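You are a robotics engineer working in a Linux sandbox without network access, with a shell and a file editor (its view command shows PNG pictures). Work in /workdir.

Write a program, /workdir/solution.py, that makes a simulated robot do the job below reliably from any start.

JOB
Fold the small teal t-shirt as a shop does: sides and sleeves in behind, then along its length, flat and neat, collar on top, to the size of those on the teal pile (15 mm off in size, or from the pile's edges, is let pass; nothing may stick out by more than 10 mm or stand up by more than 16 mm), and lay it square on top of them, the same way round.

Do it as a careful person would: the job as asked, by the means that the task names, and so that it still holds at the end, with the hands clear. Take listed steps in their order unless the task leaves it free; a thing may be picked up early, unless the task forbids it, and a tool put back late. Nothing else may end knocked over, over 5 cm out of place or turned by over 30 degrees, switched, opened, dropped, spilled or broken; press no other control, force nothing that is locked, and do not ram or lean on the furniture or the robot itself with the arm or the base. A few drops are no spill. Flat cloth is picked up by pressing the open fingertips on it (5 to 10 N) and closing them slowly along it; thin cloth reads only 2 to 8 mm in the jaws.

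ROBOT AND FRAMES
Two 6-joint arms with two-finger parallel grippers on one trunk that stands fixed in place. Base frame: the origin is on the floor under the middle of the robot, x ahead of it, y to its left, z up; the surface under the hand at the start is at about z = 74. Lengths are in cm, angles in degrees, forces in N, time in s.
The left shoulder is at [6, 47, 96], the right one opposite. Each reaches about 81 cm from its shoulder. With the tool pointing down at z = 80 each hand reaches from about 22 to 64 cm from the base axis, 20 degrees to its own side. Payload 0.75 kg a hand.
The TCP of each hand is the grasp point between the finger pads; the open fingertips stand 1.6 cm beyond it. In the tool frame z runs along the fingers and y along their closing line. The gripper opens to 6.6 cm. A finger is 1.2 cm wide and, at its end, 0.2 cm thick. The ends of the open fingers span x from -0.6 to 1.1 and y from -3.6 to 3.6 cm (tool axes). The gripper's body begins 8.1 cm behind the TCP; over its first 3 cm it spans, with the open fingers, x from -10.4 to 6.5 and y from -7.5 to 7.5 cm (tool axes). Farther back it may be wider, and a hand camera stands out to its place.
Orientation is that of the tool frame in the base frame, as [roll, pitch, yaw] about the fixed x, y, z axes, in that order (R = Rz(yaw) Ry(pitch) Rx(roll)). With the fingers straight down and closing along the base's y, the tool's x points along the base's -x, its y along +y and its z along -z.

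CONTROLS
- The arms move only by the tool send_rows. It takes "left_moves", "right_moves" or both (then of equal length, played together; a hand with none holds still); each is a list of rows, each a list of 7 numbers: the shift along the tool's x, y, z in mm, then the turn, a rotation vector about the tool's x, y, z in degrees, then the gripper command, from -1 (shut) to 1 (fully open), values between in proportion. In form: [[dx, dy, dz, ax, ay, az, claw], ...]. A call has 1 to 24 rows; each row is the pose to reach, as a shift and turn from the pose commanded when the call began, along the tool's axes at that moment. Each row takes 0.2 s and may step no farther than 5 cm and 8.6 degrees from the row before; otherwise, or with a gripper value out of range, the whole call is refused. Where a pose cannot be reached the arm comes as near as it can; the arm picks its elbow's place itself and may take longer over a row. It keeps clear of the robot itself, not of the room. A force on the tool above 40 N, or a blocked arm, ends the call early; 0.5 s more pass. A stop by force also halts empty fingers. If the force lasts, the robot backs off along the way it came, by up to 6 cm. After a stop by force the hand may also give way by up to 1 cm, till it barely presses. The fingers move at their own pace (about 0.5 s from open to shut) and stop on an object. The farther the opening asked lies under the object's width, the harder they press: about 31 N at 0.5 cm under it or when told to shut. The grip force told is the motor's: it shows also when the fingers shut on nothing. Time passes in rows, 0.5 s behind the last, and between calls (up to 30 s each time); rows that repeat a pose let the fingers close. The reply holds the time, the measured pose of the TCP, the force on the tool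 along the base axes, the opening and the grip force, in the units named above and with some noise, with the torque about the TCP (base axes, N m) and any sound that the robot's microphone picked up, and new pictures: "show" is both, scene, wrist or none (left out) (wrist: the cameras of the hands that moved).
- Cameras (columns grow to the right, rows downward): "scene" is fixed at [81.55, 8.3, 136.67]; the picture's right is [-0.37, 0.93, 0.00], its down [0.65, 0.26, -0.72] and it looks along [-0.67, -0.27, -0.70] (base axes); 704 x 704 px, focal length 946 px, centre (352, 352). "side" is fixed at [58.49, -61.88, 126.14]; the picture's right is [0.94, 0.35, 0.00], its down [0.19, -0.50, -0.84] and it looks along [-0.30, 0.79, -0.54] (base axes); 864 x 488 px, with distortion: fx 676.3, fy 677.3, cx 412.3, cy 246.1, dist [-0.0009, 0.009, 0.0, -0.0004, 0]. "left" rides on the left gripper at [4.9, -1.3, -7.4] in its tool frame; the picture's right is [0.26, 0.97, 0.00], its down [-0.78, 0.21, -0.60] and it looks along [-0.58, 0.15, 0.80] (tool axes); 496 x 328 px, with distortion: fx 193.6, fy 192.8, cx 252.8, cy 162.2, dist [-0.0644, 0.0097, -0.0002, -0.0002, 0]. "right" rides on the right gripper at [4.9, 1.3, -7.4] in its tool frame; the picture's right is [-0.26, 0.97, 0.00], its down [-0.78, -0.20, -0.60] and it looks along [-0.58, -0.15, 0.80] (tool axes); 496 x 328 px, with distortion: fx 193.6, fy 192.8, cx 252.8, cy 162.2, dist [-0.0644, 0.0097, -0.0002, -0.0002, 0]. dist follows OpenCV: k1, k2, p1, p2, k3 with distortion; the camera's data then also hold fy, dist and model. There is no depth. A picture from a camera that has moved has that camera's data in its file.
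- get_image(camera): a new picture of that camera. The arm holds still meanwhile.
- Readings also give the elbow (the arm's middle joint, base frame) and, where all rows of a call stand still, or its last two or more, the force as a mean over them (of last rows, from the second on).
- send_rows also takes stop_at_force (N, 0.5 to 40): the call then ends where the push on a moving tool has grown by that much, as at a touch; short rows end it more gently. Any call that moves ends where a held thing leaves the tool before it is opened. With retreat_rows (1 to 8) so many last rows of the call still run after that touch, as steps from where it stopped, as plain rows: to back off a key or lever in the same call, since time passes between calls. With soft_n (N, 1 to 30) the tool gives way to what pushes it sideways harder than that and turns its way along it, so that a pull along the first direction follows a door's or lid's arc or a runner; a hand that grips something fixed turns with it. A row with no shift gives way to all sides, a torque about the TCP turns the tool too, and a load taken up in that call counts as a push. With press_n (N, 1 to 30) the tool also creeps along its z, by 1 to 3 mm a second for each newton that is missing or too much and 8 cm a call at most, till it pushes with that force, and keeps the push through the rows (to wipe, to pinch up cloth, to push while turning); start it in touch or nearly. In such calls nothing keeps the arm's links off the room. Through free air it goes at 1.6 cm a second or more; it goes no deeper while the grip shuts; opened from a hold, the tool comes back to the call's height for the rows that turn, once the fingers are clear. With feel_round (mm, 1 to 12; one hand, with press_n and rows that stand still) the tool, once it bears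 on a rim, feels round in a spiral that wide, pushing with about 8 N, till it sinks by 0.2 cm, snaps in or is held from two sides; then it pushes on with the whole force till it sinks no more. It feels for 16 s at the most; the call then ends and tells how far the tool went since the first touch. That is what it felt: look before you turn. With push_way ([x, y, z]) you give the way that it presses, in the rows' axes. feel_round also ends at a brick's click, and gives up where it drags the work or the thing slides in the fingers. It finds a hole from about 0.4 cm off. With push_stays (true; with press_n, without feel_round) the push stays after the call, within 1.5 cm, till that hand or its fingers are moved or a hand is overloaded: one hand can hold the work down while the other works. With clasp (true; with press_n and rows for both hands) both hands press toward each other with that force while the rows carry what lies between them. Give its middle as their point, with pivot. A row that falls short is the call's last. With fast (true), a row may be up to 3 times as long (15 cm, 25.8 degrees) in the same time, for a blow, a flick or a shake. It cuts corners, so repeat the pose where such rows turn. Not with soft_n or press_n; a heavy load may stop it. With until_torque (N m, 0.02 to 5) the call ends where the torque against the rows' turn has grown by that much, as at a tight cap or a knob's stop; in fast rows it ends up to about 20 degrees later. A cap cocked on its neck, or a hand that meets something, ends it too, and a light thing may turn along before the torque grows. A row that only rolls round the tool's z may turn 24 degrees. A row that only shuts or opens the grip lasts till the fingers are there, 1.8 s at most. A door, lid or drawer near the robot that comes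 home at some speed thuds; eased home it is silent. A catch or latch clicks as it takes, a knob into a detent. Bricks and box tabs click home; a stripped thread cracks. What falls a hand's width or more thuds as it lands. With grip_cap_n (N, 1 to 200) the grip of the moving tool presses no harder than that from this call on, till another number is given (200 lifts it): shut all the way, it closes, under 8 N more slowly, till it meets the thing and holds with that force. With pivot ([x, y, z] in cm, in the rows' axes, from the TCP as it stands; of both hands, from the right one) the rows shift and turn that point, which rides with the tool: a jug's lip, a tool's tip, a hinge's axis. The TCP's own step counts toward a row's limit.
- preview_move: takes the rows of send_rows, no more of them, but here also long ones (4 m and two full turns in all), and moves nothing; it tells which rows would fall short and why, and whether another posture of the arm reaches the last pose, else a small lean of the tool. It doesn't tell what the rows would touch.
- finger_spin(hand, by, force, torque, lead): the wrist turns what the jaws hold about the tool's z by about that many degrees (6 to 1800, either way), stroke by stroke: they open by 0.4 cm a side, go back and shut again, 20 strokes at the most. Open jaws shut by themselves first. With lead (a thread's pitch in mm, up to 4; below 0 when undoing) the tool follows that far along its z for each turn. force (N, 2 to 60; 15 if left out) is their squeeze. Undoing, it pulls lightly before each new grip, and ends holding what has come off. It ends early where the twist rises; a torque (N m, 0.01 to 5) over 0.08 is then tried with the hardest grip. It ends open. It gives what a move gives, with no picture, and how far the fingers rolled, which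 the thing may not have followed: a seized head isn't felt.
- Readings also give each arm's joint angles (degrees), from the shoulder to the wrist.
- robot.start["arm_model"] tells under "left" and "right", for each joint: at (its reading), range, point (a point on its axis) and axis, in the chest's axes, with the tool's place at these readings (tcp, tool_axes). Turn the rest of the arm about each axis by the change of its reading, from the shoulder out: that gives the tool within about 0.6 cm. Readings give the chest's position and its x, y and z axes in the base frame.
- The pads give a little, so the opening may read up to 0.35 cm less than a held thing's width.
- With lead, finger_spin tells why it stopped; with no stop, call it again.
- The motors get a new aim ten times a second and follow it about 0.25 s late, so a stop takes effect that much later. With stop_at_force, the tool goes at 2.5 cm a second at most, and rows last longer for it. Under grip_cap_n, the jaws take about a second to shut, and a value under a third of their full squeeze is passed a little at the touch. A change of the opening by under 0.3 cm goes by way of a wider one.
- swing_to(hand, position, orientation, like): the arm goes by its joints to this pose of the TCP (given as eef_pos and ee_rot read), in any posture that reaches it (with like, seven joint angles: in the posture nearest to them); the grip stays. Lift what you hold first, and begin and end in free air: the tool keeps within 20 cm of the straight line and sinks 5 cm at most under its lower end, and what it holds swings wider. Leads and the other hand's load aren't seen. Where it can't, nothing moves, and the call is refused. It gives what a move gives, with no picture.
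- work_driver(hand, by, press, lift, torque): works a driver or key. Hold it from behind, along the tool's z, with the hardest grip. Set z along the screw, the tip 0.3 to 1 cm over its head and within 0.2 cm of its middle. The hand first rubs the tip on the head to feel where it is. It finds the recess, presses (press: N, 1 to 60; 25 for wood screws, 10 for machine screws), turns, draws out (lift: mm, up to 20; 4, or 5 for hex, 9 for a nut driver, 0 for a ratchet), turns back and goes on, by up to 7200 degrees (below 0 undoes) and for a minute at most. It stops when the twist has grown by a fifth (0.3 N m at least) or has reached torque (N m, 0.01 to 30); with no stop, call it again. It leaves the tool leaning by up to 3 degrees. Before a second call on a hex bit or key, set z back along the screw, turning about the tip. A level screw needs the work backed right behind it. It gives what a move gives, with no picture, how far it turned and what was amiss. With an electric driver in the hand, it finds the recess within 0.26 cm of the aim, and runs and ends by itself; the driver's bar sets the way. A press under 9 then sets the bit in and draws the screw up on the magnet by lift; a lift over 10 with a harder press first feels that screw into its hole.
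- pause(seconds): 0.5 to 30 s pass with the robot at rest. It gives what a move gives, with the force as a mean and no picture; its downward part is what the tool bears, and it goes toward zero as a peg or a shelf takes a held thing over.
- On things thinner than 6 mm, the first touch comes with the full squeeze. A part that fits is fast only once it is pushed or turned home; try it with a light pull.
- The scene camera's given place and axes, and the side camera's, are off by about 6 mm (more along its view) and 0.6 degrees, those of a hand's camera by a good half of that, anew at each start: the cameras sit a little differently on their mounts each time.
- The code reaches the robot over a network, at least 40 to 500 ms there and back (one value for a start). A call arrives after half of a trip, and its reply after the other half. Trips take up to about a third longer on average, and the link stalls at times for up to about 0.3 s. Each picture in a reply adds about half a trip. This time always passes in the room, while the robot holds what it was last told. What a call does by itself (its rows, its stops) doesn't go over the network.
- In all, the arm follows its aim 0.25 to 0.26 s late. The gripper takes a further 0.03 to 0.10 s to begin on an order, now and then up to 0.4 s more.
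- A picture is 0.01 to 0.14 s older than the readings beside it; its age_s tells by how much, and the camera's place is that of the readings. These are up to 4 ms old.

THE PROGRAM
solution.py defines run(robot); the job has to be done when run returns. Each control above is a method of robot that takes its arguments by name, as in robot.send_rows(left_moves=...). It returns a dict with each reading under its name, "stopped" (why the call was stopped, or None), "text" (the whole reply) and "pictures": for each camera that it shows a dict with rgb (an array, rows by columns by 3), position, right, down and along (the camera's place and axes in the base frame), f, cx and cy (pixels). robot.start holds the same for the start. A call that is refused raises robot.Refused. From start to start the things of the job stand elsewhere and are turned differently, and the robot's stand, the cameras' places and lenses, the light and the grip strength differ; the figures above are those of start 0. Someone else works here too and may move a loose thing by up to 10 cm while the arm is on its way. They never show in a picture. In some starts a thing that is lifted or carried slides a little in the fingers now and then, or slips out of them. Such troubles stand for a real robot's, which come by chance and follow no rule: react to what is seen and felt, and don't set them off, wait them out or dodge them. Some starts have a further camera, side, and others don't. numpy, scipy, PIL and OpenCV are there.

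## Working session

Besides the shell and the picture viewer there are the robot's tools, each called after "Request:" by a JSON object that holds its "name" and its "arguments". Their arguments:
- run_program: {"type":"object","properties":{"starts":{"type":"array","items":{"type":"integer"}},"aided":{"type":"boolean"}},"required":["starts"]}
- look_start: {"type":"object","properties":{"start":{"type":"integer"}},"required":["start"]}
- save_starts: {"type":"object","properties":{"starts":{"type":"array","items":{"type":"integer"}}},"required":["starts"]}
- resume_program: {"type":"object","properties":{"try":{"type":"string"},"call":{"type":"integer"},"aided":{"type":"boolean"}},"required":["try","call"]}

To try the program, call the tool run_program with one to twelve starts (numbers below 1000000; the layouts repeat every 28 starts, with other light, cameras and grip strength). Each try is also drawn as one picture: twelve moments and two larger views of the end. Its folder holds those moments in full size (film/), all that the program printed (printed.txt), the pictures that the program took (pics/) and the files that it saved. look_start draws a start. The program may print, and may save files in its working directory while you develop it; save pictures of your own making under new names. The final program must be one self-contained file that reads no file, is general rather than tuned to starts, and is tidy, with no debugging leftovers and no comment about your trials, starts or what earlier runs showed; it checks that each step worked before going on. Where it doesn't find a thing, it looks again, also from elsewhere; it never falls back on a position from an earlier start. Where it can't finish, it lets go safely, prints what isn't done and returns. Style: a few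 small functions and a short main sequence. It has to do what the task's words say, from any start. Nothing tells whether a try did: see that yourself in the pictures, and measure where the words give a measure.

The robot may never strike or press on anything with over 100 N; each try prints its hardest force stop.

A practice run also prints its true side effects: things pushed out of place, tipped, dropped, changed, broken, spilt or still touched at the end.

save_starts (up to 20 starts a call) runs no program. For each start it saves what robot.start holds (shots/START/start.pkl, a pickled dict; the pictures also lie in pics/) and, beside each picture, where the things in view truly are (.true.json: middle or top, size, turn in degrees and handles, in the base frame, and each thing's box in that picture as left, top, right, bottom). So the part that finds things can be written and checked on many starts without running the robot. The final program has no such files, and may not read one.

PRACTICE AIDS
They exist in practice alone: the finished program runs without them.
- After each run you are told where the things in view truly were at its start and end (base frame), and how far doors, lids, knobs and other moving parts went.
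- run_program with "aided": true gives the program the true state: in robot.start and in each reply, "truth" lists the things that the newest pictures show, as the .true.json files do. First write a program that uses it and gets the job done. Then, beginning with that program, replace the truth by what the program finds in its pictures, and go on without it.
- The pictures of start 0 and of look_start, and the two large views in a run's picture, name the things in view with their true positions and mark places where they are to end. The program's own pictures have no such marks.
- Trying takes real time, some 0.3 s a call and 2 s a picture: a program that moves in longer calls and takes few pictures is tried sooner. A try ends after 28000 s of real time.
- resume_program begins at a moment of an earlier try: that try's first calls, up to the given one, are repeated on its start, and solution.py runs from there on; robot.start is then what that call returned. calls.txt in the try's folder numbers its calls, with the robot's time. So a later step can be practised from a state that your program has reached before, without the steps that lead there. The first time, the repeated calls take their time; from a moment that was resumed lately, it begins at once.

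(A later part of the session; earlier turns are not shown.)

```bash
cd /workdir && cat dev/steps.py && cat dev/harness.py && cat dev/v21.py && cat tools/build.py
```

```text
# ---------------------------------------------------------------- finding things

# Where the left hand looks from (x, y, z, yaw, lean ahead, lean aside); the right hand mirrors it.
SURVEY = [(36, 12, 106, 0, -10, 0), (33, 2, 96, 75, 0, 0), (52, 4, 92, 50, 0, -25), (48, 13, 86, 10, -5, 0),
          (38, 24, 94, -45, 25, 0), (29, 8, 87, -70, 0, 0), (42, 4, 94, -160, 0, 0), (44, 10, 100, -90, 0, 0)]
OVERVIEWS = [[(35, 11, 98, 75, -10, 0), (53, 11, 95, 75, -12, 0)],
             [(45, 14, 102, 20, -10, 0), (30, 14, 100, 20, -5, 0)]]
PARK = (38, 32, 100, -30, 0, 0)
NEAREST = 27.3  # at a smaller x, a hand meets the robot's body


def posed(name, spec):
    x, y, z, yaw, ahead, aside = spec
    return np.array([x, SIDE[name] * y, z], float), pointing(SIDE[name] * yaw, ahead, SIDE[name] * aside), OPEN


def park(hands):
    hands.move({name: [posed(name, PARK)] for name in SIDE})


def shirt_outline(x):
    """x: the frame at the middle of the hem, then for each folded side, right first, its width at hem and shoulder."""
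    left, right = (np.array([(0, fold[0], 0.6), (41.75 - 0.416 * fold[1], fold[1], 0.5)] + HALF_SHIRT[7:]
                            if len(fold) else HALF_SHIRT) for fold in (x[5:7], x[3:5]))
    return place(x, np.vstack([left, right[::-1] * [1, -1, 1]]))


def packet_outline(x):
    """x: the frame at the middle of the folded shirt, half its length, and half its width at fold and collar."""
    return place(x, mirrored([(-x[3], x[4], 1), (x[3], x[5], 0.8)]))


def pile_outline(x):
    return place(x, mirrored(HALF_PILE))


def stacked_outline(x):
    """x: as for packet_outline, of the shirt on the pile."""
    return place(x, mirrored([(-x[3], x[4], 7), (x[3] - 2.1, x[5], 7.7), (x[3] - 1.2, 6.4, 7.7), (x[3], 5, 7.3),
                              (x[3] - 1.3, 2.2, 7.3)]))


def survey(hands):
    """Find the flat shirt, and learn from its outline how far the arms are off their readings."""
    for _ in range(3):
        park(hands)
        views = []
        for name in SIDE:
            for spec in SURVEY + [PARK]:
                hands.move({name: [posed(name, spec)] * 2})
                views.append(hands.look(name))
        frame = search(views, shirt_outline, np.array([25.0, 0, 0]), 30, range(-180, 180, 4))
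        frame, misses = calibrate(hands, views, frame)
        note("survey", frame, np.array(misses), hands["left"].error, hands["right"].error)
        if np.percentile(misses, 80, method="lower") < 1:
            return frame
        for arm in hands.arms.values():
            arm.error = 0 * arm.error
    raise Trouble("no flat teal shirt was found")


def look_over_table(hands, _, attempt):
    views = []
    for spec in OVERVIEWS[attempt]:
        hands.move({name: [posed(name, spec)] * 2 for name in SIDE})
        views += [hands.look(name) for name in SIDE]
    return views


def look_over_pile(hands, frame, attempt):
    views = []
    for ahead, aside, yaw in ((6, 0, -70), (0, -6, -10), (0, 6, 20), (-6, 0, 90)):
        rot = pointing(yaw + 30 * attempt, -12)
        camera = np.array([max(frame[0] + ahead, NEAREST), frame[1] + aside, TABLE + 30 + 2 * attempt])
        hands.move({"right": [(camera + rot @ (TIP - RIGHT_CAMERA), rot, OPEN)] * 2})
        views.append(hands.look("right"))
    return views


def locate(hands, what, shape, guess, look=look_over_table, reach=12, turns=(0,)):
    """The numbers x with which shape(x) fits the thing near the guess; looks again from elsewhere if it fits poorly."""
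    x = guess = np.array(guess, float)
    views, spread = [], np.r_[5, 5, 10, np.full(len(x) - 3, 2.5)]
    mark(hands, "ov " + tagged(what, x))
    for attempt, least in enumerate((0.8, 0.55)):
        views += look(hands, x, attempt)
        starts = [search(views, shape, guess, reach + 8 * attempt, range(angle - 21, angle + 22, 3)) for angle in turns]
        fits = [fit_outline(views, shape, start, spread) for start in starts]
        x, share = max(fits, key=lambda fit: fit[1])
        note("fit", tagged(what, x), x, np.array([f[1] for f in fits]), "guess", guess[:3], "start", starts[0][:3])
        if share > least:
            mark(hands, "fit " + tagged(what, x), outline=shape(x), x=x)
            return x
    raise Trouble(f"the {what} is not to be seen in its proper shape")


# ---------------------------------------------------------------- handling

def raised(stop, height):
    return (stop[0] + UP * height, *stop[1:])


def heading(yaw):
    return turn(UP * yaw)[:, 0]


def is_near(frame, goal, distance, angle):
    return np.linalg.norm(frame[:2] - goal[:2]) < distance and abs(frame[2] - goal[2]) < angle


def drag(hands, start, goal, contacts):
    """Press the fingertips on the cloth, slide it to the goal, then turn it; gives the frame that the hands got to.

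    A contact is a stop in the cloth's frame.
    """
    def stop(name, frame):
        spot, rot, opening = contacts[name]
        tip = place(frame, spot)
        return tip, hands[name].lean_to_reach(tip - 2 * UP, turn(UP * frame[2]) @ rot, level=True), opening

    ways = {name: [stop(name, frame) for frame in (start, np.r_[goal[:2], start[2]], goal)] for name in contacts}
    hands.go({name: [raised(way[0], height) for height in (10, 4, 0.8)] for name, way in ways.items()})
    hands.move({name: [(*hands[name].tip(), way[0][2])] * 6 for name, way in ways.items()}, press_n=3)
    hands.move({name: [(np.r_[tip[:2], hands[name].tip()[0][2]], rot, opening) for tip, rot, opening in way[1:]]
                for name, way in ways.items()}, speed=5, press_n=3)
    mark(hands, "dragged")
    left = hands["left"]
    yaw = start[2] + left.yaw_at(*left.tip()) - left.yaw_at(*ways["left"][0][:2])
    reached = np.r_[place((*left.tip()[0][:2], yaw), -np.array(contacts["left"][0]))[:2], yaw]
    hands.go({name: [(hands[name].tip()[0] + (0, aside * SIDE[name], height), hands[name].tip()[1], way[0][2])
                     for aside, height in ((0, 2), (0, 6), (9, 13))] for name, way in ways.items()})
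    return reached


def pat(hands, frame, height, spots):
    """Press the cloth flat with both hands; a spot is (along it, to either side of its middle, opening)."""
    for along, across, opening in spots:
        stops = {name: (place(frame, (along, side * across, height)), pointing(frame[2] - 90 * side, 48), opening)
                 for name, side in SIDE.items()}
        hands.go({name: [raised(stop, 4), stop] for name, stop in stops.items()}, 12)
        hands.move({name: [(*hands[name].tip(), opening)] * 7 for name in SIDE},
                   press_n=3, push_way=(-UP @ pointing(0, 48)).tolist())
        mark(hands, "pat")
        hands.go({name: [raised(stop, 4)] for name, stop in stops.items()}, 10)
        mark(hands, "patup", "left")


class Grip:
    """A pinch at the cloth's edge: one fingertip stands bite inside it, the other comes over the table from outside.

    The hand has the heading yaw; outside is to its left if side is 1, and to its right if it is -1.
    It leans ahead by lean, and dips its outer finger by dip. With all layers in the jaws, they read more than least.
    """

    def __init__(self, arm, edge, yaw, side, bite, least=0.12, lean=0.0, dip=2.5):
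        self.arm, self.name, self.edge, self.side = arm, arm.name, edge, side
        self.bite, self.least, self.dip = bite, least, dip
        self.rot, self.ahead, self.out = pointing(yaw, lean), heading(yaw), heading(yaw + 90 * side)

    def spot(self):
        """Where the inner fingertip stands."""
        return np.r_[(self.edge - self.out * self.bite)[:2], TABLE]

    def stop(self):
        span = self.bite + 1.3
        away = (self.edge - self.arm.points[1]) * [1, 1, 0]
        tip = self.spot() + self.out * span / 2 - 0.25 * away / np.linalg.norm(away)
        rot = self.rot
        for spot in (tip - UP, self.spot()):
            rot = self.arm.lean_to_reach(spot, rot, level=True)
        return tip, turn(-self.ahead * self.side * self.dip) @ rot, span

    def hover(self):
        return (*raised(self.stop(), 8)[:2], OPEN)

    def find_edge(self, view):
        steps = np.arange(-3.5, 3.5, 0.05)
        lines = self.edge + steps[:, None, None] * self.out + np.linspace(-0.4, 0.4, 5)[:, None] * self.ahead
        shift = steps[np.cumsum(view.cloth(lines).sum(1)).argmax()]
        note("edge shift", shift)
        if abs(shift) > 3:
            raise Moved("the shirt does not stay where it was seen")
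        self.edge = self.edge + shift * self.out

    def holds(self):
        return 0.07 < self.arm.gap < 1.8


def pinch(hands, grip):
    """Gather the cloth against the inner fingertip; bite deeper if the fingers get too little of it."""
    name, arm = grip.name, grip.arm
    for attempt in range(4):
        if arm.tip()[0][2] < TABLE + 3:
            hands.move({name: [(*raised(arm.tip(), 1), 0)] * 2})
            release(hands, {name: grip.out})
        hands.go({name: [grip.hover()] * 2})
        mark(hands, "hover " + name)
        grip.find_edge(hands.look(name))
        hands.go({name: [raised(grip.stop(), height) for height in (5, 3, grip.edge[2] - TABLE + 0.6)]}, 10)
        hands.press(name, 4, [arm.opening] * 6)
        mark(hands, "pressed " + name, name)
        for _ in range(3):
            steps = list(np.linspace(arm.gap, 0, int(arm.gap / 0.32) + 1)[1:]) + [0, 0]
            if not hands.press(name, 4, steps, -0.65 * grip.side * arm.gap):
                break
        mark(hands, "pinched " + name, name)
        if grip.holds() and (arm.gap >= grip.least or attempt > 1):
            return
        grip.bite += 0.4
    raise Trouble(f"the {name} hand gets no hold of the cloth")


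def follow(hands, grips, stop, points, speed=10):
    """Take the hands through stop(grip, *point) for all points, going on after a halt; tells if they still hold."""
    for _ in range(4):
        ways = {grip.name: [stop(grip, *point) for point in points] for grip in grips}
        halted = hands.move(ways, speed)
        held = all(grip.holds() for grip in grips)
        if not halted or not held:
            return held
        nearest = np.argmin([np.linalg.norm(tip - grips[0].arm.tip()[0]) for tip, _, _ in ways[grips[0].name]])
        points = points[min(nearest + 1, len(points) - 1):]
    raise Trouble(f"the hands keep being halted ({halted})")


def lift(hands, grips, stop, points):
    """Pinch and raise the cloth; if a hand loses it, lay it back and take hold again."""
    for _ in range(3):
        for grip in grips:
            if not grip.holds():
                pinch(hands, grip)
        if follow(hands, grips, stop, points):
            return
        hands.move({grip.name: [(grip.spot() + UP * (0.8 if grip.holds() else 5), grip.stop()[1], 0)]
                    for grip in grips}, 10)
        for grip in grips:
            grip.bite += 0 if grip.holds() else 0.4
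    raise Trouble("the cloth keeps slipping from the fingers")


def carry(hands, grips, stop, points, speed=10):
    if not follow(hands, grips, stop, points, speed):
        raise Trouble("the cloth slipped from the fingers")


def release(hands, outs, opening=2.6):
    """Open the fingers and brush the pinched edge out flat, each hand in its direction."""
    hands.go({name: [(hands[name].goal[0] + out * far + UP * high, hands[name].goal[1], opening)
                     for far, high in ((0.2, 0.1), (0.9, 0.3), (2.9, 1.1), (3, 6))] for name, out in outs.items()}, 7)


def let_go(hands):
    """Lower what the hands hold, open them and take them clear."""
    ways = {}
    for name, arm in hands.arms.items():
        tip, rot = arm.tip()
        if arm.opening == 0:
            tip[2] = min(tip[2], TABLE + PILE_HEIGHT + 4)
        ways[name] = [(tip, rot, arm.opening)] + [(tip + UP * height, rot, 4) for height in (0, 0, 1, 8)]
    hands.move(ways, 8)
    park(hands)


# ---------------------------------------------------------------- folding

WORK_PLACE = np.array([27.2, 0.6, 0.0])  # frame of the shirt at which both hands reach its hem and its sleeves
PACKET_PLACE = np.array([38.0, 11.0, 180.0])
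HALF_WIDTH = 8.4


def slide_shirt(hands, shirt):
    """Draw the shirt to the work place by its leading edge, so that it stays smooth: first sideways, then lengthways."""
    for _ in range(5):
        if is_near(shirt, WORK_PLACE, 1.7, 3):
            return shirt
        way, goal, flat = WORK_PLACE[:2] - shirt[:2], WORK_PLACE, len(shirt) == 3
        if flat and abs(way[1]) < 5:
            along = 22 + 10 * way[0] / max(4, np.linalg.norm(way))
            contacts = {name: ((along, 13 * side, 0.1), pointing(-40 * side), 4) for name, side in SIDE.items()}
        else:
            side = 1 if way[1] > 0 else -1
            far, near = ("left", "right")[::side]
            contacts = {far: ((31, side * (14 if flat else 5), 0.1), pointing(-60 * side), 4),
                        near: ((10, side * (10 if flat else 3), 0.1), pointing(80 * side), 4)}
            if flat and abs(way[0]) > 0.6 * abs(way[1]):
                goal = np.r_[shirt[0], goal[1:]]
        shirt = locate(hands, "shirt", shirt_outline, np.r_[drag(hands, shirt, goal, contacts), shirt[3:]])
    raise Trouble("the shirt does not slide to where both hands reach it")


def check_sizes(found, wanted):
    if np.abs(found[3:] - wanted).max() > 2.2:
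        raise Trouble("a fold has not come to lie where it should")
    return found


def fold_side(hands, shirt, side):
    """Fold one side in, with one hand at its cuff and the other at the corner of the hem.

    The hem goes in farther than the sleeve, as it spreads again when the shirt is turned over.
    """
    far, near = ("left", "right")[::side]
    yaw, inward = shirt[2], heading(shirt[2] - 90 * side)
    cuff = Grip(hands[far], place(shirt, (27.5, 22.7 * side, 0.3)), yaw + 32 * side, side, P["sb"])
    hem = Grip(hands[near], place(shirt, (P["hu"], 15.15 * side, 0.3)), yaw + 30 * side, side, P["hb"])

    def stop(grip, share, up):
        crease = place(shirt, (0, side * (P["hfold"] if grip is hem else P["cfold"]), 0))
        reach = (crease - grip.spot()) @ inward
        tip = grip.spot() + inward * 2 * share * reach + UP * (0.3 + up * reach)
        if grip is hem:
            tilt = turn([P["roll"] * side * share, 0, 0]) @ turn(UP * -33 * side * share)
            return tip + UP * 0.7 * share, tilt @ grip.stop()[1], 0
        return tip + UP * (P["lay"] + 0.4 * side) * share, pointing(yaw + 32 * side * (1 - 2 * share)), 0

    hands.go({far: [raised(cuff.hover(), 6), cuff.hover()],
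              near: [(np.array([33, -10 * side, 92]), *hem.hover()[1:]), hem.hover()]})
    lift(hands, [cuff, hem], stop, [(0.1, 0.35), (0.3, 0.65), (0.5, 0.76)])
    follow(hands, [cuff, hem], stop, [(0.725, 0.42), (0.9, 0.08), (1, 0)])
    mark(hands, "laid", "left", "right")
    release(hands, {far: heading(yaw - 125 * side), near: inward})
    hands.go({name: [(hands[name].goal[0] + [0, 20 * own, 8], pointing(0), OPEN)] for name, own in SIDE.items()})
< truncated 1 character >   return check_sizes(locate(hands, "shirt", shirt_outline, np.r_[shirt, HALF_WIDTH, HALF_WIDTH]), HALF_WIDTH)


def fold_length(hands, strip):
    """Flatten the side folds, then lay the hem on the collar, holding it by both corners."""
    yaw, ahead = strip[2], heading(strip[2])
    widths = {"right": strip[3:5], "left": strip[5:7]}
    grips = [Grip(hands[name], place(strip, (0, side * (widths[name][0] - P["lin"]), 0.4)), yaw - 120 * side, -side,
                  P["lb"], least=0.17, lean=38, dip=3) for name, side in SIDE.items()]
    hem_middle, shoulder_middle = (widths["left"] - widths["right"]) / 2
    skew = heading(yaw + 90) * (shoulder_middle - hem_middle)

    def stop(grip, share, up):
        reach = (place(strip, (P["uf"], 0, 0)) - grip.spot()) @ ahead
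        tip = grip.spot() + share * (2 * reach * ahead + skew + UP * 2.2) + UP * up * reach
        return tip, turn(UP * -60 * grip.side * share) @ grip.stop()[1], 0

    beside = {name: [posed(name, (50, 18, 92, -40, 10, 0))] for name in SIDE}
    hands.go(beside)
    pat(hands, strip, 1.2, P["spats"])
    hands.go({grip.name: [(grip.hover()[0] + [4, 6 * SIDE[grip.name], 2], *grip.hover()[1:]), grip.hover()]
              for grip in grips})
    lift(hands, grips, stop, [(0.05, 0.2), (0.25, 0.55), (0.5, 0.85)])
    follow(hands, grips, stop, [(0.65, 0.8), (0.825, 0.45), (0.94, 0.17), (1, 0)])
    mark(hands, "laid3", "left", "right")
    release(hands, {name: heading(yaw + 30 * side) for name, side in SIDE.items()})
    hands.go(beside)
    middle, size = place(strip, (30, shoulder_middle, 0)), [9.8, HALF_WIDTH, HALF_WIDTH]
    return check_sizes(locate(hands, "folded shirt", packet_outline, [*middle[:2], yaw, *size]), size)


def turn_packet(hands, packet):
    """Slide the folded shirt round till its fold lies ahead, so that turning it over brings the collar ahead."""
    for _ in range(5):
        if is_near(packet, PACKET_PLACE, 2.5, 7):
            return packet
        goal = np.r_[PACKET_PLACE[:2], packet[2] + np.clip(PACKET_PLACE[2] - packet[2], -110, 110)]
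        park(hands)
        reached = drag(hands, packet, goal, {"left": (UP * 1.5, pointing(-50 - packet[2]), OPEN)})
        packet = locate(hands, "folded shirt", packet_outline, np.r_[reached, packet[3:]])
    raise Trouble("the folded shirt does not slide round")


# ---------------------------------------------------------------- stacking

def find_pile(hands):
    """Search the table to the right of the work place for the pile, turned any way."""
    park(hands)
    return locate(hands, "pile", pile_outline, [38, -43, 0], look_over_pile, 22, range(-135, 181, 45))


def travel(pile, goal):
    """How far the pile goes toward its collar and to its left, and how far it turns, on an arc to the goal."""
    return turn(-UP * (pile[2] + goal[2]) / 2) @ (goal[:3] - pile[:3])


def shared_place(pile):
    """The frame within reach of both hands to which the pile is shoved most easily."""
    places = [np.array([x, -17.0, yaw]) for x in range(35, 43) for yaw in range(-8, 21, 2)]
    return min(places, key=lambda goal: abs(travel(pile, goal)[0]) + 0.3 * abs(goal[0] - 38) + 0.05 * abs(goal[2] - 8))


def shove(hands, pile, goal):
    """Push the lowest shirt of the pile from its side along an arc, allowing for the fingers' slip along that side."""
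    arm = hands["right"]
    forward, leftward, angle = travel(pile, goal)
    side, slip = -np.sign(leftward), np.clip(0.5 * forward, -3, 3)
    along = np.clip((53 * np.radians(angle) + 9 * side * forward) / leftward - slip / 2, -3.5, 3)
    along = max(along, NEAREST - place(pile, (0, 12 * side, 0))[0])
    way = []
    for t in np.linspace(-3 / abs(leftward), 1, 7):
        chord = turn(UP * angle * (t - 1) / 2) @ (goal - pile[:3]) * np.sinc(t * angle / 360) / np.sinc(angle / 360)
        frame = pile[:3] + t * np.r_[chord[:2], angle]
        tip = place(frame, (along + t * slip, 9 * side, 1))
        way.append((tip, arm.lean_to_reach(tip, pointing(frame[2] - 90 * side, 40), level=True), OPEN))
    if not hands.move({"right": [raised(way[0], height) for height in (15, 3, 1, 0)]}):
        hands.move({"right": way[1:]}, 6)
    mark(hands, "shoved", "side")
    note("along", along, "goal", goal)
    tip, rot = arm.tip()
    hands.go({"right": [(tip + 2 * heading(goal[2] + 90 * side) + UP * height, rot, OPEN) for height in (1, 15)]})


def move_pile(hands, pile, goal, shape, distance, angle):
    """Shove the pile till it is that near to the goal; a miss along its length takes a stroke aside and one back."""
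    for _ in range(4):
        if is_near(pile, goal, distance, angle):
            return pile
        forward, leftward, _ = travel(pile, goal)
        aside = np.r_[place(goal, (0, 12 * np.sign(-30 - goal[1]), 0))[:2], goal[2]]
        aim = goal if abs(leftward) > max(2, 2 * abs(forward)) else aside
        shove(hands, pile, aim)
        pile = locate(hands, "pile", shape, np.r_[aim, pile[3:]], look_over_pile)
    raise Trouble("the pile does not slide")


def stack(hands, packet, pile):
    """Lift the folded shirt by its fold, lay it on the pile the other side up, and pat it flat."""
    edge = np.r_[place(packet, (-packet[3], 0, 0))[:2], packet[2] - 180]
    grips = [Grip(hands[name], place(edge, (0, P["tv"] * side, 1)), edge[2] - 90 * side, side,
                  P["tb"], least=0.42, lean=30, dip=4) for name, side in SIDE.items()]

    def stop(grip, frame, along, height, pitch=0):
        rot = turn(UP * frame[2]) @ turn([0, -pitch, 0]) @ pointing(-90 * grip.side, 30)
        if frame is pile:
            return place(pile, (along + grip.bite, P["tv"] * grip.side, PILE_HEIGHT + height)), rot, 0
        return place(edge, (along - grip.bite, P["tv"] * grip.side, height)), rot, 0

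    mark(hands, "ready", x=packet, pile=pile)
    hands.go({grip.name: [raised(grip.hover(), 8), grip.hover()] for grip in grips})
    lift(hands, grips, stop, [(edge, -1, 3), (edge, -6, 8)])
    carry(hands, grips, stop, [(edge, -10, 15), (edge, -10, 25), (pile, 9, 22)])
    mark(hands, "hung", "side", "left", "right")
    carry(hands, grips, stop, [(pile, 8, 17.8), (pile, 6, 15.8), (pile, 1, 12.8)], 8)
    follow(hands, grips, stop, [(pile, -4, 8.2, 8), (pile, -8, 4.3, 8), (pile, P["end"], 1.8, 8)], 7)
    mark(hands, "placed", "side", "left", "right")
    release(hands, {name: -heading(pile[2]) for name in SIDE}, 3.5)
    mark(hands, "poured", "left")
    pat(hands, pile, PILE_HEIGHT + 1.8, P["pats"])
    profile(hands, pile, PILE_HEIGHT, "patted")
    park(hands)
    return locate(hands, "shirt on the pile", stacked_outline, np.r_[pile, 10, 8, 9], look_over_pile)


def check_square(top, pile):
    forward, leftward, angle = travel(pile, top)
    off = max(abs(forward) + abs(top[3] - 10), abs(leftward) + abs(max(top[4:]) - 9))
    if off > 1.5 or abs(angle) > 8:
        print(f"Not done: the shirt lies {off:.1f} cm off the pile's edges and {abs(angle):.0f} degrees askew.")


# ---------------------------------------------------------------- the job

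def fetch_shirt(hands, shirt):
    return slide_shirt(hands, locate(hands, "shirt", shirt_outline, shirt))


def fetch_packet(hands, packet):
    return turn_packet(hands, locate(hands, "folded shirt", packet_outline, packet))


def persist(hands, step, fetch, cloth, *more):
    """Do the step; if the cloth turns out to have been moved, fetch it back and begin the step again."""
    for _ in range(2):
        try:
            return step(hands, cloth, *more)
        except Moved:
            let_go(hands)
            cloth = fetch(hands, cloth)
    return step(hands, cloth, *more)


def fold_shirt(hands):
    shirt = slide_shirt(hands, survey(hands))
    for side in (-1, 1):
        shirt = persist(hands, fold_side, fetch_shirt, shirt, side)
    return turn_packet(hands, persist(hands, fold_length, fetch_shirt, shirt))


def put_on_pile(hands, packet):
    """Only one hand reaches the pile, so it is slid to where both do, and back afterwards."""
    home = find_pile(hands)
    pile = move_pile(hands, home, shared_place(home), pile_outline, 2.5, 10)
    top = persist(hands, stack, fetch_packet, packet, pile)
    check_square(top, pile)
    move_pile(hands, np.r_[pile, top[3:]], home, stacked_outline, 4, 20)


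def run(robot):
    hands = Hands(robot)
    left_to_do = "folding the shirt and laying it on the pile"
    try:
        packet = fold_shirt(hands)
        left_to_do = "laying the shirt on the pile, with the pile in its place"
        put_on_pile(hands, packet)
        park(hands)
        mark(hands, "done", "side", "scene")
    except (Trouble, robot.Refused) as trouble:
        print(f"Not done: {left_to_do}; {trouble}.")
        let_go(hands)


# ---------------------------------------------------------------- practice harness
import pickle, time, traceback, base64
RESUME = None
KEYS = {0: [49.9, -12.0, 43.7, -49.2], 1: [42.5, -3.0, 34.5, -43.9], 2: [44.9, -7.0, 33.1, -36.4], 3: [44.9, -2.0, 35.8, -37.5], 4: [41.0, 2.0, 33.9, -37.0], 5: [44.9, 3.0, 44.8, -35.6], 6: [40.3, -1.3, 31.0, -42.5], 7: [44.9, -7.0, 40.0, -40.5], 8: [43.6, -1.8, 35.0, -37.4], 9: [39.9, -12.0, 34.9, -47.1], 10: [44.9, -2.0, 40.2, -38.5], 11: [40.7, 2.9, 29.6, -37.3], 12: [44.9, -2.0, 45.5, -37.9], 13: [44.9, -12.0, 44.8, -47.9], 14: [40.9, 4.0, 32.7, -37.7], 15: [45.1, -7.7, 42.1, -48.8], 16: [39.3, 1.5, 43.1, -39.7], 17: [39.6, -6.1, 35.9, -47.8], 18: [39.9, -7.0, 37.3, -43.3], 19: [39.9, -7.0, 30.1, -37.5], 20: [42.3, -2.2, 31.5, -41.1], 21: [39.9, -2.0, 36.7, -40.5], 22: [47.0, -10.9, 34.7, -52.2], 23: [47.4, 5.2, 39.6, -36.6], 24: [47.1, -8.6, 43.6, -45.5], 25: [49.9, -12.0, 50.4, -49.1], 26: [44.9, -2.0, 36.0, -37.2], 27: [39.9, -12.0, 32.7, -47.5]}
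VAR = {}
_print = print
def print(*a): note("PRINT", *a); _print(*a)
LOG, NOTES, T0 = [], [], time.time()
def note(*a):
    NOTES.append(f"[{len([l for l in LOG if l[0] == 'call'])} {time.time() - T0:.0f}s] " + " ".join(str(np.round(x, 2).tolist()) if isinstance(x, (np.ndarray, float)) else str(x) for x in a))
    open("notes.txt", "w").write("\n".join(NOTES) + "\n")
class Spy:
    def __init__(self, robot):
        self.robot, self.start, self.Refused = robot, robot.start, robot.Refused
        self.truth = robot.start.get("truth"); self.last = robot.start
    def __getattr__(self, name):
        def call(**kw):
            r = getattr(self.robot, name)(**kw)
            self.truth = r.get("truth") or self.truth
            if "clock" in r: self.last = r
            LOG.append(("call", name, kw, {k: v for k, v in r.items() if k != "pictures"}, time.time() - T0))
            if r["stopped"] or "short" in r["text"]: note("!!", r["stopped"], [l for l in r["text"].split("\n") if "short" in l])
            return r
        return call
def layout(robot):
    t = robot.start["truth"]
    return min(KEYS, key=lambda i: np.abs(np.array(KEYS[i]) - (t[0]["centre"][:2] + t[1]["centre"][:2])).sum())
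_look = Hands.look
def look_logged(self, name):
    v = _look(self, name); LOG.append(("view", name, {**v.picture, "rgb": cv2.imencode(".jpg", v.picture["rgb"], [1, 97, cv2.IMWRITE_JPEG_SAMPLING_FACTOR, cv2.IMWRITE_JPEG_SAMPLING_FACTOR_444])[1]}, v.q, None, None, len([l for l in LOG if l[0] == 'call']))); return v
Hands.look = look_logged
def mark(hands, tag, *cams, **state):
    LOG.append(("mark", tag))
    for c in cams:
        if c in SIDE: hands.look(c)
        else:
            try: hands.robot.get_image(camera=c)
            except hands.robot.Refused: pass
    r = hands.robot.last
    note(tag, "t", r.get("clock"), *[x for a in hands.arms.values() for x in (a.name[0], a.tip()[0], "err", a.tip()[0] - a.goal[0], "gap", a.gap, "Fz", r[a.name + "_wrist_force"][2])])
    for t in hands.robot.truth or []:
        if (cams or tag[:3] == "fit") and "neck" in t: note("      truth", t["own_corners"], t["neck"], t["top_z"])
    if tag in ("fit pile", "shoved", "placed", "fit stack", "done"): note("      pile", [t["centre"] + [round(t["yaw"] + 90, 1)] for t in hands.robot.truth or [] if "neck" not in t])
    LOG.append(("state", tag, len([l for l in LOG if l[0] == 'call']), {n: dict(a.__dict__) for n, a in hands.arms.items()}, state))
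def dump(): pickle.dump(LOG, open("log.pkl", "wb"))
_run = run
def run(robot):
    if "truth" in robot.start: P.update(VAR.get(layout(robot), {}))
    note(P)
    try: _run(Spy(robot))
    except Exception: note(traceback.format_exc()); print(traceback.format_exc()[-300:])
    finally: note("end"); dump()
def DRY(robot):
    Grip.find_edge = lambda self, view: None
    real, t = search, robot.start["truth"][1]
    globals()["search"] = lambda views, shape, guess, reach, turns: real(views, shape, guess, reach, turns) if reach == 30 else np.r_[t["centre"][:2], t["yaw"] + 90] if reach == 22 else guess
def resumed(robot):
    hands = Hands.__new__(Hands); hands.robot = robot; hands.arms = {}
    for n, d in RESUME[1].items():
        hands.arms[n] = Arm.__new__(Arm); hands.arms[n].__dict__.update(d)
    return hands
def profile(hands, frame, base, tag):
    hands.move({n: [(place(frame, (0, s * v, base + h)), pointing(frame[2] - 90 * s, lean), OPEN) for v, h, lean in ((11, 10, 40), (14, 4, 58), (14, 4, 58))] for n, s in SIDE.items()})
    mark(hands, tag, "left", "right", "side", frame=frame, base=base)
    hands.move({n: [(place(frame, (-4, s * 11, base + 9)), pointing(frame[2] - 90 * s, 40), OPEN)] for n, s in SIDE.items()})
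def tagged(what, x):
    if what == "shirt": return {3: "shirt", 5: "side-1", 7: "side1"}[len(x)]
    return {"folded shirt": "packet" if abs(x[2]) < 40 else "turned", "shirt on the pile": "stack"}.get(what, what)
P = dict(cfold=9.6, hfold=8.6, roll=22, sb=1.6, hu=1.7, hb=1.5, lay=1.7, lin=1.1, lb=1.8, uf=20.55, tv=6, tb=3, end=-10,
         spats=[(33, 7.2, 5), (27, 4, 4), (11.5, 7, 5), (3.5, 6.8, 4)],
         pats=[(-7.3, 6.8, 2), (-7.3, 3, 2), (-1.5, 6.5, 4), (5, 6.5, 3.5), (5, 3, 3.5), (-1, 3, 4)])
S = [(11.5, 7, 5), (3.5, 6.8, 4)]
VAR = {27: dict(spats=S), 0: dict(spats=S), 9: dict(tv=5.5), 13: dict(tv=5.5, spats=S), 3: dict(tb=3.6, end=-10.3), 24: dict(tb=3.6, end=-10.3, spats=S)}
"""build.py parts(comma, in dev/) [RUN_START tag] [k=v ...]: writes solution.py, with the program's state at that tag for resume_program."""
import sys,pickle,base64
args=[a for a in sys.argv[2:] if '=' not in a]; kv=[a for a in sys.argv[2:] if '=' in a]
src=''.join(open(f'/workdir/dev/{p}.py').read() for p in ['core','steps','harness']+sys.argv[1].split(','))
if args:
    log=pickle.load(open('/workdir/runs/'+args[0].replace('_','_start',1)+'/log.pkl','rb'))
    st=[l for l in log if l[0]=='state' and l[1]==args[1]][-1]
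    src+=f'\nRESUME = pickle.loads(base64.b64decode({base64.b64encode(pickle.dumps((st[1],st[3],st[4])))!r}))\n'; print('resume at call',st[2]+len(open('/workdir/runs/'+args[0].replace('_','_start',1)+'/calls.txt').readlines())-sum(l[0]=='call' for l in log))
src+=f'\nP.update({", ".join(kv)})\n'
open('/workdir/solution.py','w').write(src)
```

Request:
{"name": "run_program", "arguments": {"starts": [27,0,9,13,3,24,15,22,25,12,20,4], "aided": true}}

```text
start 27: the program ran to its end; ended at 495 s after 304 calls; force stops 0; side effects: none; picture: runs/021_start27/film.png
truly, at the start (base frame, cm): small teal t-shirt middle [39.9, -12.0, 74.2], its own corners (two of the hem, then the upper outer ends) [[19.9, -27.8, 74.2], [18.9, 2.4, 74.3], [49.2, 11.4, 74.3], [50.8, -34.6, 74.3]], the middle of its top edge [57.9, -11.4, 74.2], 100% lying open; folded teal t-shirt middle [32.7, -47.5, 79.1], turned -72.0 degrees; folded teal t-shirt middle [32.0, -47.3, 77.0], turned -71.0 degrees; folded teal t-shirt middle [32.8, -47.6, 75.0], turned -74.0 degrees
truly, at the end (base frame, cm): small teal t-shirt middle [33.0, -48.2, 81.3], its own corners (two of the hem, then the upper outer ends) [[40.6, -40.7, 80.6], [40.4, -51.9, 80.8], [34.8, -42.7, 81.0], [38.5, -53.3, 82.0]], the middle of its top edge [43.2, -47.4, 80.3], 29% lying open; folded teal t-shirt middle [33.7, -46.9, 79.1], turned -72.0 degrees; folded teal t-shirt middle [33.1, -46.7, 77.0], turned -71.0 degrees; folded teal t-shirt middle [33.6, -46.4, 75.0], turned -72.0 degrees

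start 0: the program ran to its end; ended at 538 s after 285 calls; force stops 0; side effects: none; picture: runs/021_start0/film.png
truly, at the start (base frame, cm): small teal t-shirt middle [49.9, -12.0, 74.2], its own corners (two of the hem, then the upper outer ends) [[29.9, -27.8, 74.2], [28.9, 2.4, 74.3], [59.2, 11.4, 74.3], [60.8, -34.6, 74.3]], the middle of its top edge [67.9, -11.4, 74.2], 100% lying open; folded teal t-shirt middle [43.7, -49.2, 79.1], turned -101.0 degrees; folded teal t-shirt middle [43.0, -49.2, 77.0], turned -100.0 degrees; folded teal t-shirt middle [43.5, -49.8, 75.0], turned -102.0 degrees
truly, at the end (base frame, cm): small teal t-shirt middle [42.3, -50.0, 81.1], its own corners (two of the hem, then the upper outer ends) [[51.5, -47.3, 80.6], [49.0, -59.3, 80.5], [48.0, -49.2, 80.6], [44.6, -53.4, 81.5]], the middle of its top edge [52.4, -51.4, 80.3], 29% lying open; folded teal t-shirt middle [43.3, -50.0, 79.1], turned -104.0 degrees; folded teal t-shirt middle [42.6, -49.8, 77.0], turned -103.0 degrees; folded teal t-shirt middle [42.9, -49.8, 75.0], turned -103.0 degrees

start 9: the program ran to its end; ended at 438 s after 277 calls; force stops 0; side effects: none; picture: runs/021_start9/film.png
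truly, at the start (base frame, cm): small teal t-shirt middle [39.9, -12.0, 74.2], its own corners (two of the hem, then the upper outer ends) [[19.9, -27.8, 74.2], [18.9, 2.4, 74.3], [49.2, 11.4, 74.3], [50.8, -34.6, 74.3]], the middle of its top edge [57.9, -11.4, 74.2], 100% lying open; folded teal t-shirt middle [34.9, -47.1, 79.1], turned -112.0 degrees; folded teal t-shirt middle [34.0, -46.9, 77.0], turned -110.0 degrees; folded teal t-shirt middle [34.4, -47.7, 75.0], turned -113.0 degrees
truly, at the end (base frame, cm): small teal t-shirt middle [34.4, -46.4, 81.3], its own corners (two of the hem, then the upper outer ends) [[44.3, -44.5, 80.8], [39.6, -54.4, 80.4], [39.6, -43.2, 81.1], [36.1, -52.1, 82.4]], the middle of its top edge [44.0, -50.0, 80.3], 28% lying open; folded teal t-shirt middle [35.3, -46.8, 79.1], turned -113.0 degrees; folded teal t-shirt middle [34.4, -46.6, 77.0], turned -112.0 degrees; folded teal t-shirt middle [34.7, -46.8, 75.0], turned -113.0 degrees

start 13: the program ran to its end; ended at 509 s after 277 calls; force stops 0; side effects: none; picture: runs/021_start13/film.png
truly, at the start (base frame, cm): small teal t-shirt middle [44.9, -12.0, 74.2], its own corners (two of the hem, then the upper outer ends) [[24.9, -27.8, 74.2], [23.9, 2.4, 74.3], [54.2, 11.4, 74.3], [55.8, -34.6, 74.3]], the middle of its top edge [62.9, -11.4, 74.2], 100% lying open; folded teal t-shirt middle [44.8, -47.9, 79.1], turned -93.0 degrees; folded teal t-shirt middle [44.2, -47.9, 77.0], turned -92.0 degrees; folded teal t-shirt middle [44.7, -48.4, 75.0], turned -95.0 degrees
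truly, at the end (base frame, cm): small teal t-shirt middle [44.1, -47.5, 81.1], its own corners (two of the hem, then the upper outer ends) [[54.3, -40.9, 80.7], [49.6, -56.1, 80.9], [47.6, -45.6, 80.6], [48.9, -49.9, 81.1]], the middle of its top edge [54.3, -48.1, 80.3], 32% lying open; folded teal t-shirt middle [44.9, -47.6, 79.1], turned -96.0 degrees; folded teal t-shirt middle [44.3, -47.5, 77.0], turned -95.0 degrees; folded teal t-shirt middle [44.7, -47.5, 75.0], turned -94.0 degrees

start 3: the program ran to its end; ended at 510 s after 279 calls; force stops 0; side effects: none; picture: runs/021_start3/film.png
truly, at the start (base frame, cm): small teal t-shirt middle [44.9, -2.0, 74.2], its own corners (two of the hem, then the upper outer ends) [[24.9, -17.8, 74.2], [23.9, 12.4, 74.3], [54.2, 21.4, 74.3], [55.8, -24.6, 74.3]], the middle of its top edge [62.9, -1.4, 74.2], 100% lying open; folded teal t-shirt middle [35.8, -37.5, 79.1], turned -80.0 degrees; folded teal t-shirt middle [35.2, -37.3, 77.0], turned -79.0 degrees; folded teal t-shirt middle [35.9, -37.7, 75.0], turned -81.0 degrees
truly, at the end (base frame, cm): small teal t-shirt middle [35.3, -37.6, 81.1], its own corners (two of the hem, then the upper outer ends) [[43.3, -29.4, 80.5], [43.0, -43.2, 80.2], [39.0, -32.9, 80.8], [37.3, -40.3, 81.3]], the middle of its top edge [45.6, -36.8, 80.2], 30% lying open; folded teal t-shirt middle [35.6, -37.4, 79.1], turned -84.0 degrees; folded teal t-shirt middle [35.1, -37.1, 77.0], turned -82.0 degrees; folded teal t-shirt middle [35.5, -37.4, 75.0], turned -83.0 degrees

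start 24: the program ran to its end; ended at 572 s after 294 calls; force stops 0; side effects: none; picture: runs/021_start24/film.png
truly, at the start (base frame, cm): small teal t-shirt middle [47.1, -8.6, 74.2], its own corners (two of the hem, then the upper outer ends) [[27.4, -24.7, 74.2], [25.8, 5.4, 74.2], [56.0, 14.9, 74.3], [58.3, -31.1, 74.3]], the middle of its top edge [65.1, -7.7, 74.2], 100% lying open; folded teal t-shirt middle [43.6, -45.5, 79.1], turned -107.0 degrees; folded teal t-shirt middle [42.8, -45.4, 77.0], turned -106.0 degrees; folded teal t-shirt middle [43.2, -46.1, 75.0], turned -108.0 degrees
truly, at the end (base frame, cm): small teal t-shirt middle [43.6, -44.2, 81.3], its own corners (two of the hem, then the upper outer ends) [[52.9, -44.3, 80.8], [49.6, -52.0, 80.7], [49.8, -41.5, 81.4], [45.5, -48.7, 82.1]], the middle of its top edge [53.2, -45.9, 80.7], 28% lying open; folded teal t-shirt middle [43.4, -44.7, 79.1], turned -111.0 degrees; folded teal t-shirt middle [42.6, -44.5, 77.0], turned -109.0 degrees; folded teal t-shirt middle [42.9, -44.6, 75.0], turned -109.0 degrees

start 15: the program ran to its end; ended at 560 s after 286 calls; force stops 0; side effects: none; picture: runs/021_start15/film.png
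truly, at the start (base frame, cm): small teal t-shirt middle [45.1, -7.7, 74.2], its own corners (two of the hem, then the upper outer ends) [[25.5, -23.9, 74.2], [23.8, 6.2, 74.3], [53.8, 15.9, 74.3], [56.5, -30.1, 74.3]], the middle of its top edge [63.1, -6.6, 74.2], 100% lying open; folded teal t-shirt middle [42.1, -48.8, 79.1], turned -121.0 degrees; folded teal t-shirt middle [41.1, -48.5, 77.0], turned -119.0 degrees; folded teal t-shirt middle [41.3, -49.1, 75.0], turned -122.0 degrees
truly, at the end (base frame, cm): small teal t-shirt middle [42.9, -47.8, 81.1], its own corners (two of the hem, then the upper outer ends) [[53.2, -47.7, 80.5], [48.1, -56.1, 80.7], [48.5, -46.6, 81.1], [45.7, -53.6, 81.5]], the middle of its top edge [51.8, -52.3, 80.3], 30% lying open; folded teal t-shirt middle [42.9, -48.6, 79.1], turned -123.0 degrees; folded teal t-shirt middle [42.0, -48.0, 77.0], turned -122.0 degrees; folded teal t-shirt middle [42.3, -48.1, 75.0], turned -122.0 degrees
Not done: the shirt lies 1.7 cm off the pile's edges and 5 degrees askew.

start 22: the program ran to its end; ended at 148 s after 92 calls; force stops 0; side effects: none; picture: runs/021_start22/film.png
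truly, at the start (base frame, cm): small teal t-shirt middle [47.0, -10.9, 74.2], its own corners (two of the hem, then the upper outer ends) [[24.9, -23.5, 74.2], [28.3, 6.4, 74.2], [59.6, 10.9, 74.3], [54.4, -34.9, 74.3]], the middle of its top edge [64.9, -12.9, 74.2], 100% lying open; folded teal t-shirt middle [34.7, -52.2, 79.1], turned -90.0 degrees; folded teal t-shirt middle [34.2, -52.2, 77.0], turned -89.0 degrees; folded teal t-shirt middle [34.8, -52.8, 75.0], turned -91.0 degrees
truly, at the end (base frame, cm): small teal t-shirt middle [46.4, 1.4, 74.4], its own corners (two of the hem, then the upper outer ends) [[28.0, -3.7, 75.7], [25.3, 12.3, 74.2], [55.6, 21.6, 74.2], [57.5, 4.2, 75.5]], the middle of its top edge [64.3, -1.0, 74.2], 76% lying open; folded teal t-shirt middle [34.7, -52.2, 79.1], turned -90.0 degrees; folded teal t-shirt middle [34.2, -52.2, 77.0], turned -89.0 degrees; slim black battery middle [39.7, 68.3, 75.7], turned 0.0 degrees
Not done: folding the shirt and laying it on the pile; a fold has not come to lie where it should.

start 25: the program ran to its end; ended at 494 s after 308 calls; force stops 0; side effects: none; picture: runs/021_start25/film.png
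truly, at the start (base frame, cm): small teal t-shirt middle [49.9, -12.0, 74.2], its own corners (two of the hem, then the upper outer ends) [[29.9, -27.8, 74.2], [28.9, 2.4, 74.3], [59.2, 11.4, 74.3], [60.8, -34.6, 74.3]], the middle of its top edge [67.9, -11.4, 74.2], 100% lying open; folded teal t-shirt middle [50.4, -49.1, 79.1], turned -78.0 degrees; folded teal t-shirt middle [49.8, -48.8, 77.0], turned -77.0 degrees; folded teal t-shirt middle [50.6, -49.3, 75.0], turned -79.0 degrees
truly, at the end (base frame, cm): small teal t-shirt middle [50.8, -48.6, 81.1], its own corners (two of the hem, then the upper outer ends) [[57.7, -42.1, 80.6], [60.1, -52.2, 80.8], [54.7, -44.2, 81.3], [54.5, -52.7, 81.4]], the middle of its top edge [60.7, -45.8, 80.2], 29% lying open; folded teal t-shirt middle [51.2, -48.3, 79.1], turned -77.0 degrees; folded teal t-shirt middle [50.6, -48.0, 77.0], turned -76.0 degrees; folded teal t-shirt middle [50.8, -47.6, 75.0], turned -75.0 degrees

start 12: the program ran to its end; ended at 487 s after 283 calls; force stops 1, the hardest at 40 N; side effects: tee pile was pushed out of place; picture: runs/021_start12/film.png
truly, at the start (base frame, cm): small teal t-shirt middle [44.9, -2.0, 74.2], its own corners (two of the hem, then the upper outer ends) [[24.9, -17.8, 74.2], [23.9, 12.4, 74.3], [54.2, 21.4, 74.3], [55.8, -24.6, 74.3]], the middle of its top edge [62.9, -1.4, 74.2], 100% lying open; folded teal t-shirt middle [45.5, -37.9, 79.1], turned -71.0 degrees; folded teal t-shirt middle [44.9, -37.7, 77.0], turned -70.0 degrees; folded teal t-shirt middle [45.7, -38.0, 75.0], turned -72.0 degrees
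truly, at the end (base frame, cm): small teal t-shirt middle [37.1, -17.3, 81.1], its own corners (two of the hem, then the upper outer ends) [[42.9, -8.3, 80.7], [46.5, -20.1, 80.5], [39.4, -11.8, 80.9], [42.1, -20.6, 81.8]], the middle of its top edge [46.4, -13.3, 80.3], 29% lying open; folded teal t-shirt middle [37.7, -17.1, 79.1], turned -69.0 degrees; folded teal t-shirt middle [37.0, -16.9, 77.0], turned -67.0 degrees; folded teal t-shirt middle [37.5, -16.8, 75.0], turned -69.0 degrees
Not done: laying the shirt on the pile, with the pile in its place; the hands were halted (stopped in row 11 (right hand): the force on the tool passed its limit at 40 N (the readings are from after the stop) (hand on the other arm); the commanded pose is now the measured one).

start 20: the program ran to its end; ended at 420 s after 275 calls; force stops 0; side effects: none; picture: runs/021_start20/film.png
truly, at the start (base frame, cm): small teal t-shirt middle [42.3, -2.2, 74.2], its own corners (two of the hem, then the upper outer ends) [[21.4, -16.7, 74.2], [22.2, 13.4, 74.3], [53.0, 20.5, 74.3], [51.8, -25.5, 74.3]], the middle of its top edge [60.3, -2.7, 74.2], 100% lying open; folded teal t-shirt middle [31.5, -41.1, 79.1], turned -97.0 degrees; folded teal t-shirt middle [30.9, -41.0, 77.0], turned -96.0 degrees; folded teal t-shirt middle [31.3, -41.6, 75.0], turned -99.0 degrees
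truly, at the end (base frame, cm): small teal t-shirt middle [30.9, -40.5, 81.2], its own corners (two of the hem, then the upper outer ends) [[39.1, -34.4, 80.4], [37.3, -47.5, 80.4], [35.6, -36.7, 81.2], [34.0, -45.4, 82.1]], the middle of its top edge [41.4, -41.4, 80.2], 30% lying open; folded teal t-shirt middle [31.4, -41.1, 79.1], turned -100.0 degrees; folded teal t-shirt middle [30.8, -41.0, 77.0], turned -99.0 degrees; folded teal t-shirt middle [31.1, -41.4, 75.0], turned -100.0 degrees

start 4: the program ran to its end; ended at 467 s after 283 calls; force stops 0; side effects: none; picture: runs/021_start4/film.png
truly, at the start (base frame, cm): small teal t-shirt middle [41.0, 2.0, 74.2], its own corners (two of the hem, then the upper outer ends) [[20.6, -13.2, 74.2], [20.4, 16.9, 74.3], [50.9, 25.1, 74.3], [51.2, -20.9, 74.3]], the middle of its top edge [59.0, 2.1, 74.2], 100% lying open; folded teal t-shirt middle [33.9, -37.0, 79.1], turned -102.0 degrees; folded teal t-shirt middle [33.2, -36.9, 77.0], turned -101.0 degrees; folded teal t-shirt middle [33.6, -37.5, 75.0], turned -104.0 degrees
truly, at the end (base frame, cm): small teal t-shirt middle [34.0, -37.3, 81.3], its own corners (two of the hem, then the upper outer ends) [[43.7, -34.0, 80.4], [39.1, -43.7, 80.6], [38.6, -33.3, 81.4], [36.1, -44.1, 81.7]], the middle of its top edge [43.9, -40.7, 79.9], 29% lying open; folded teal t-shirt middle [34.2, -37.2, 79.1], turned -105.0 degrees; folded teal t-shirt middle [33.5, -37.0, 77.0], turned -104.0 degrees; folded teal t-shirt middle [33.8, -37.4, 75.0], turned -105.0 degrees
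```

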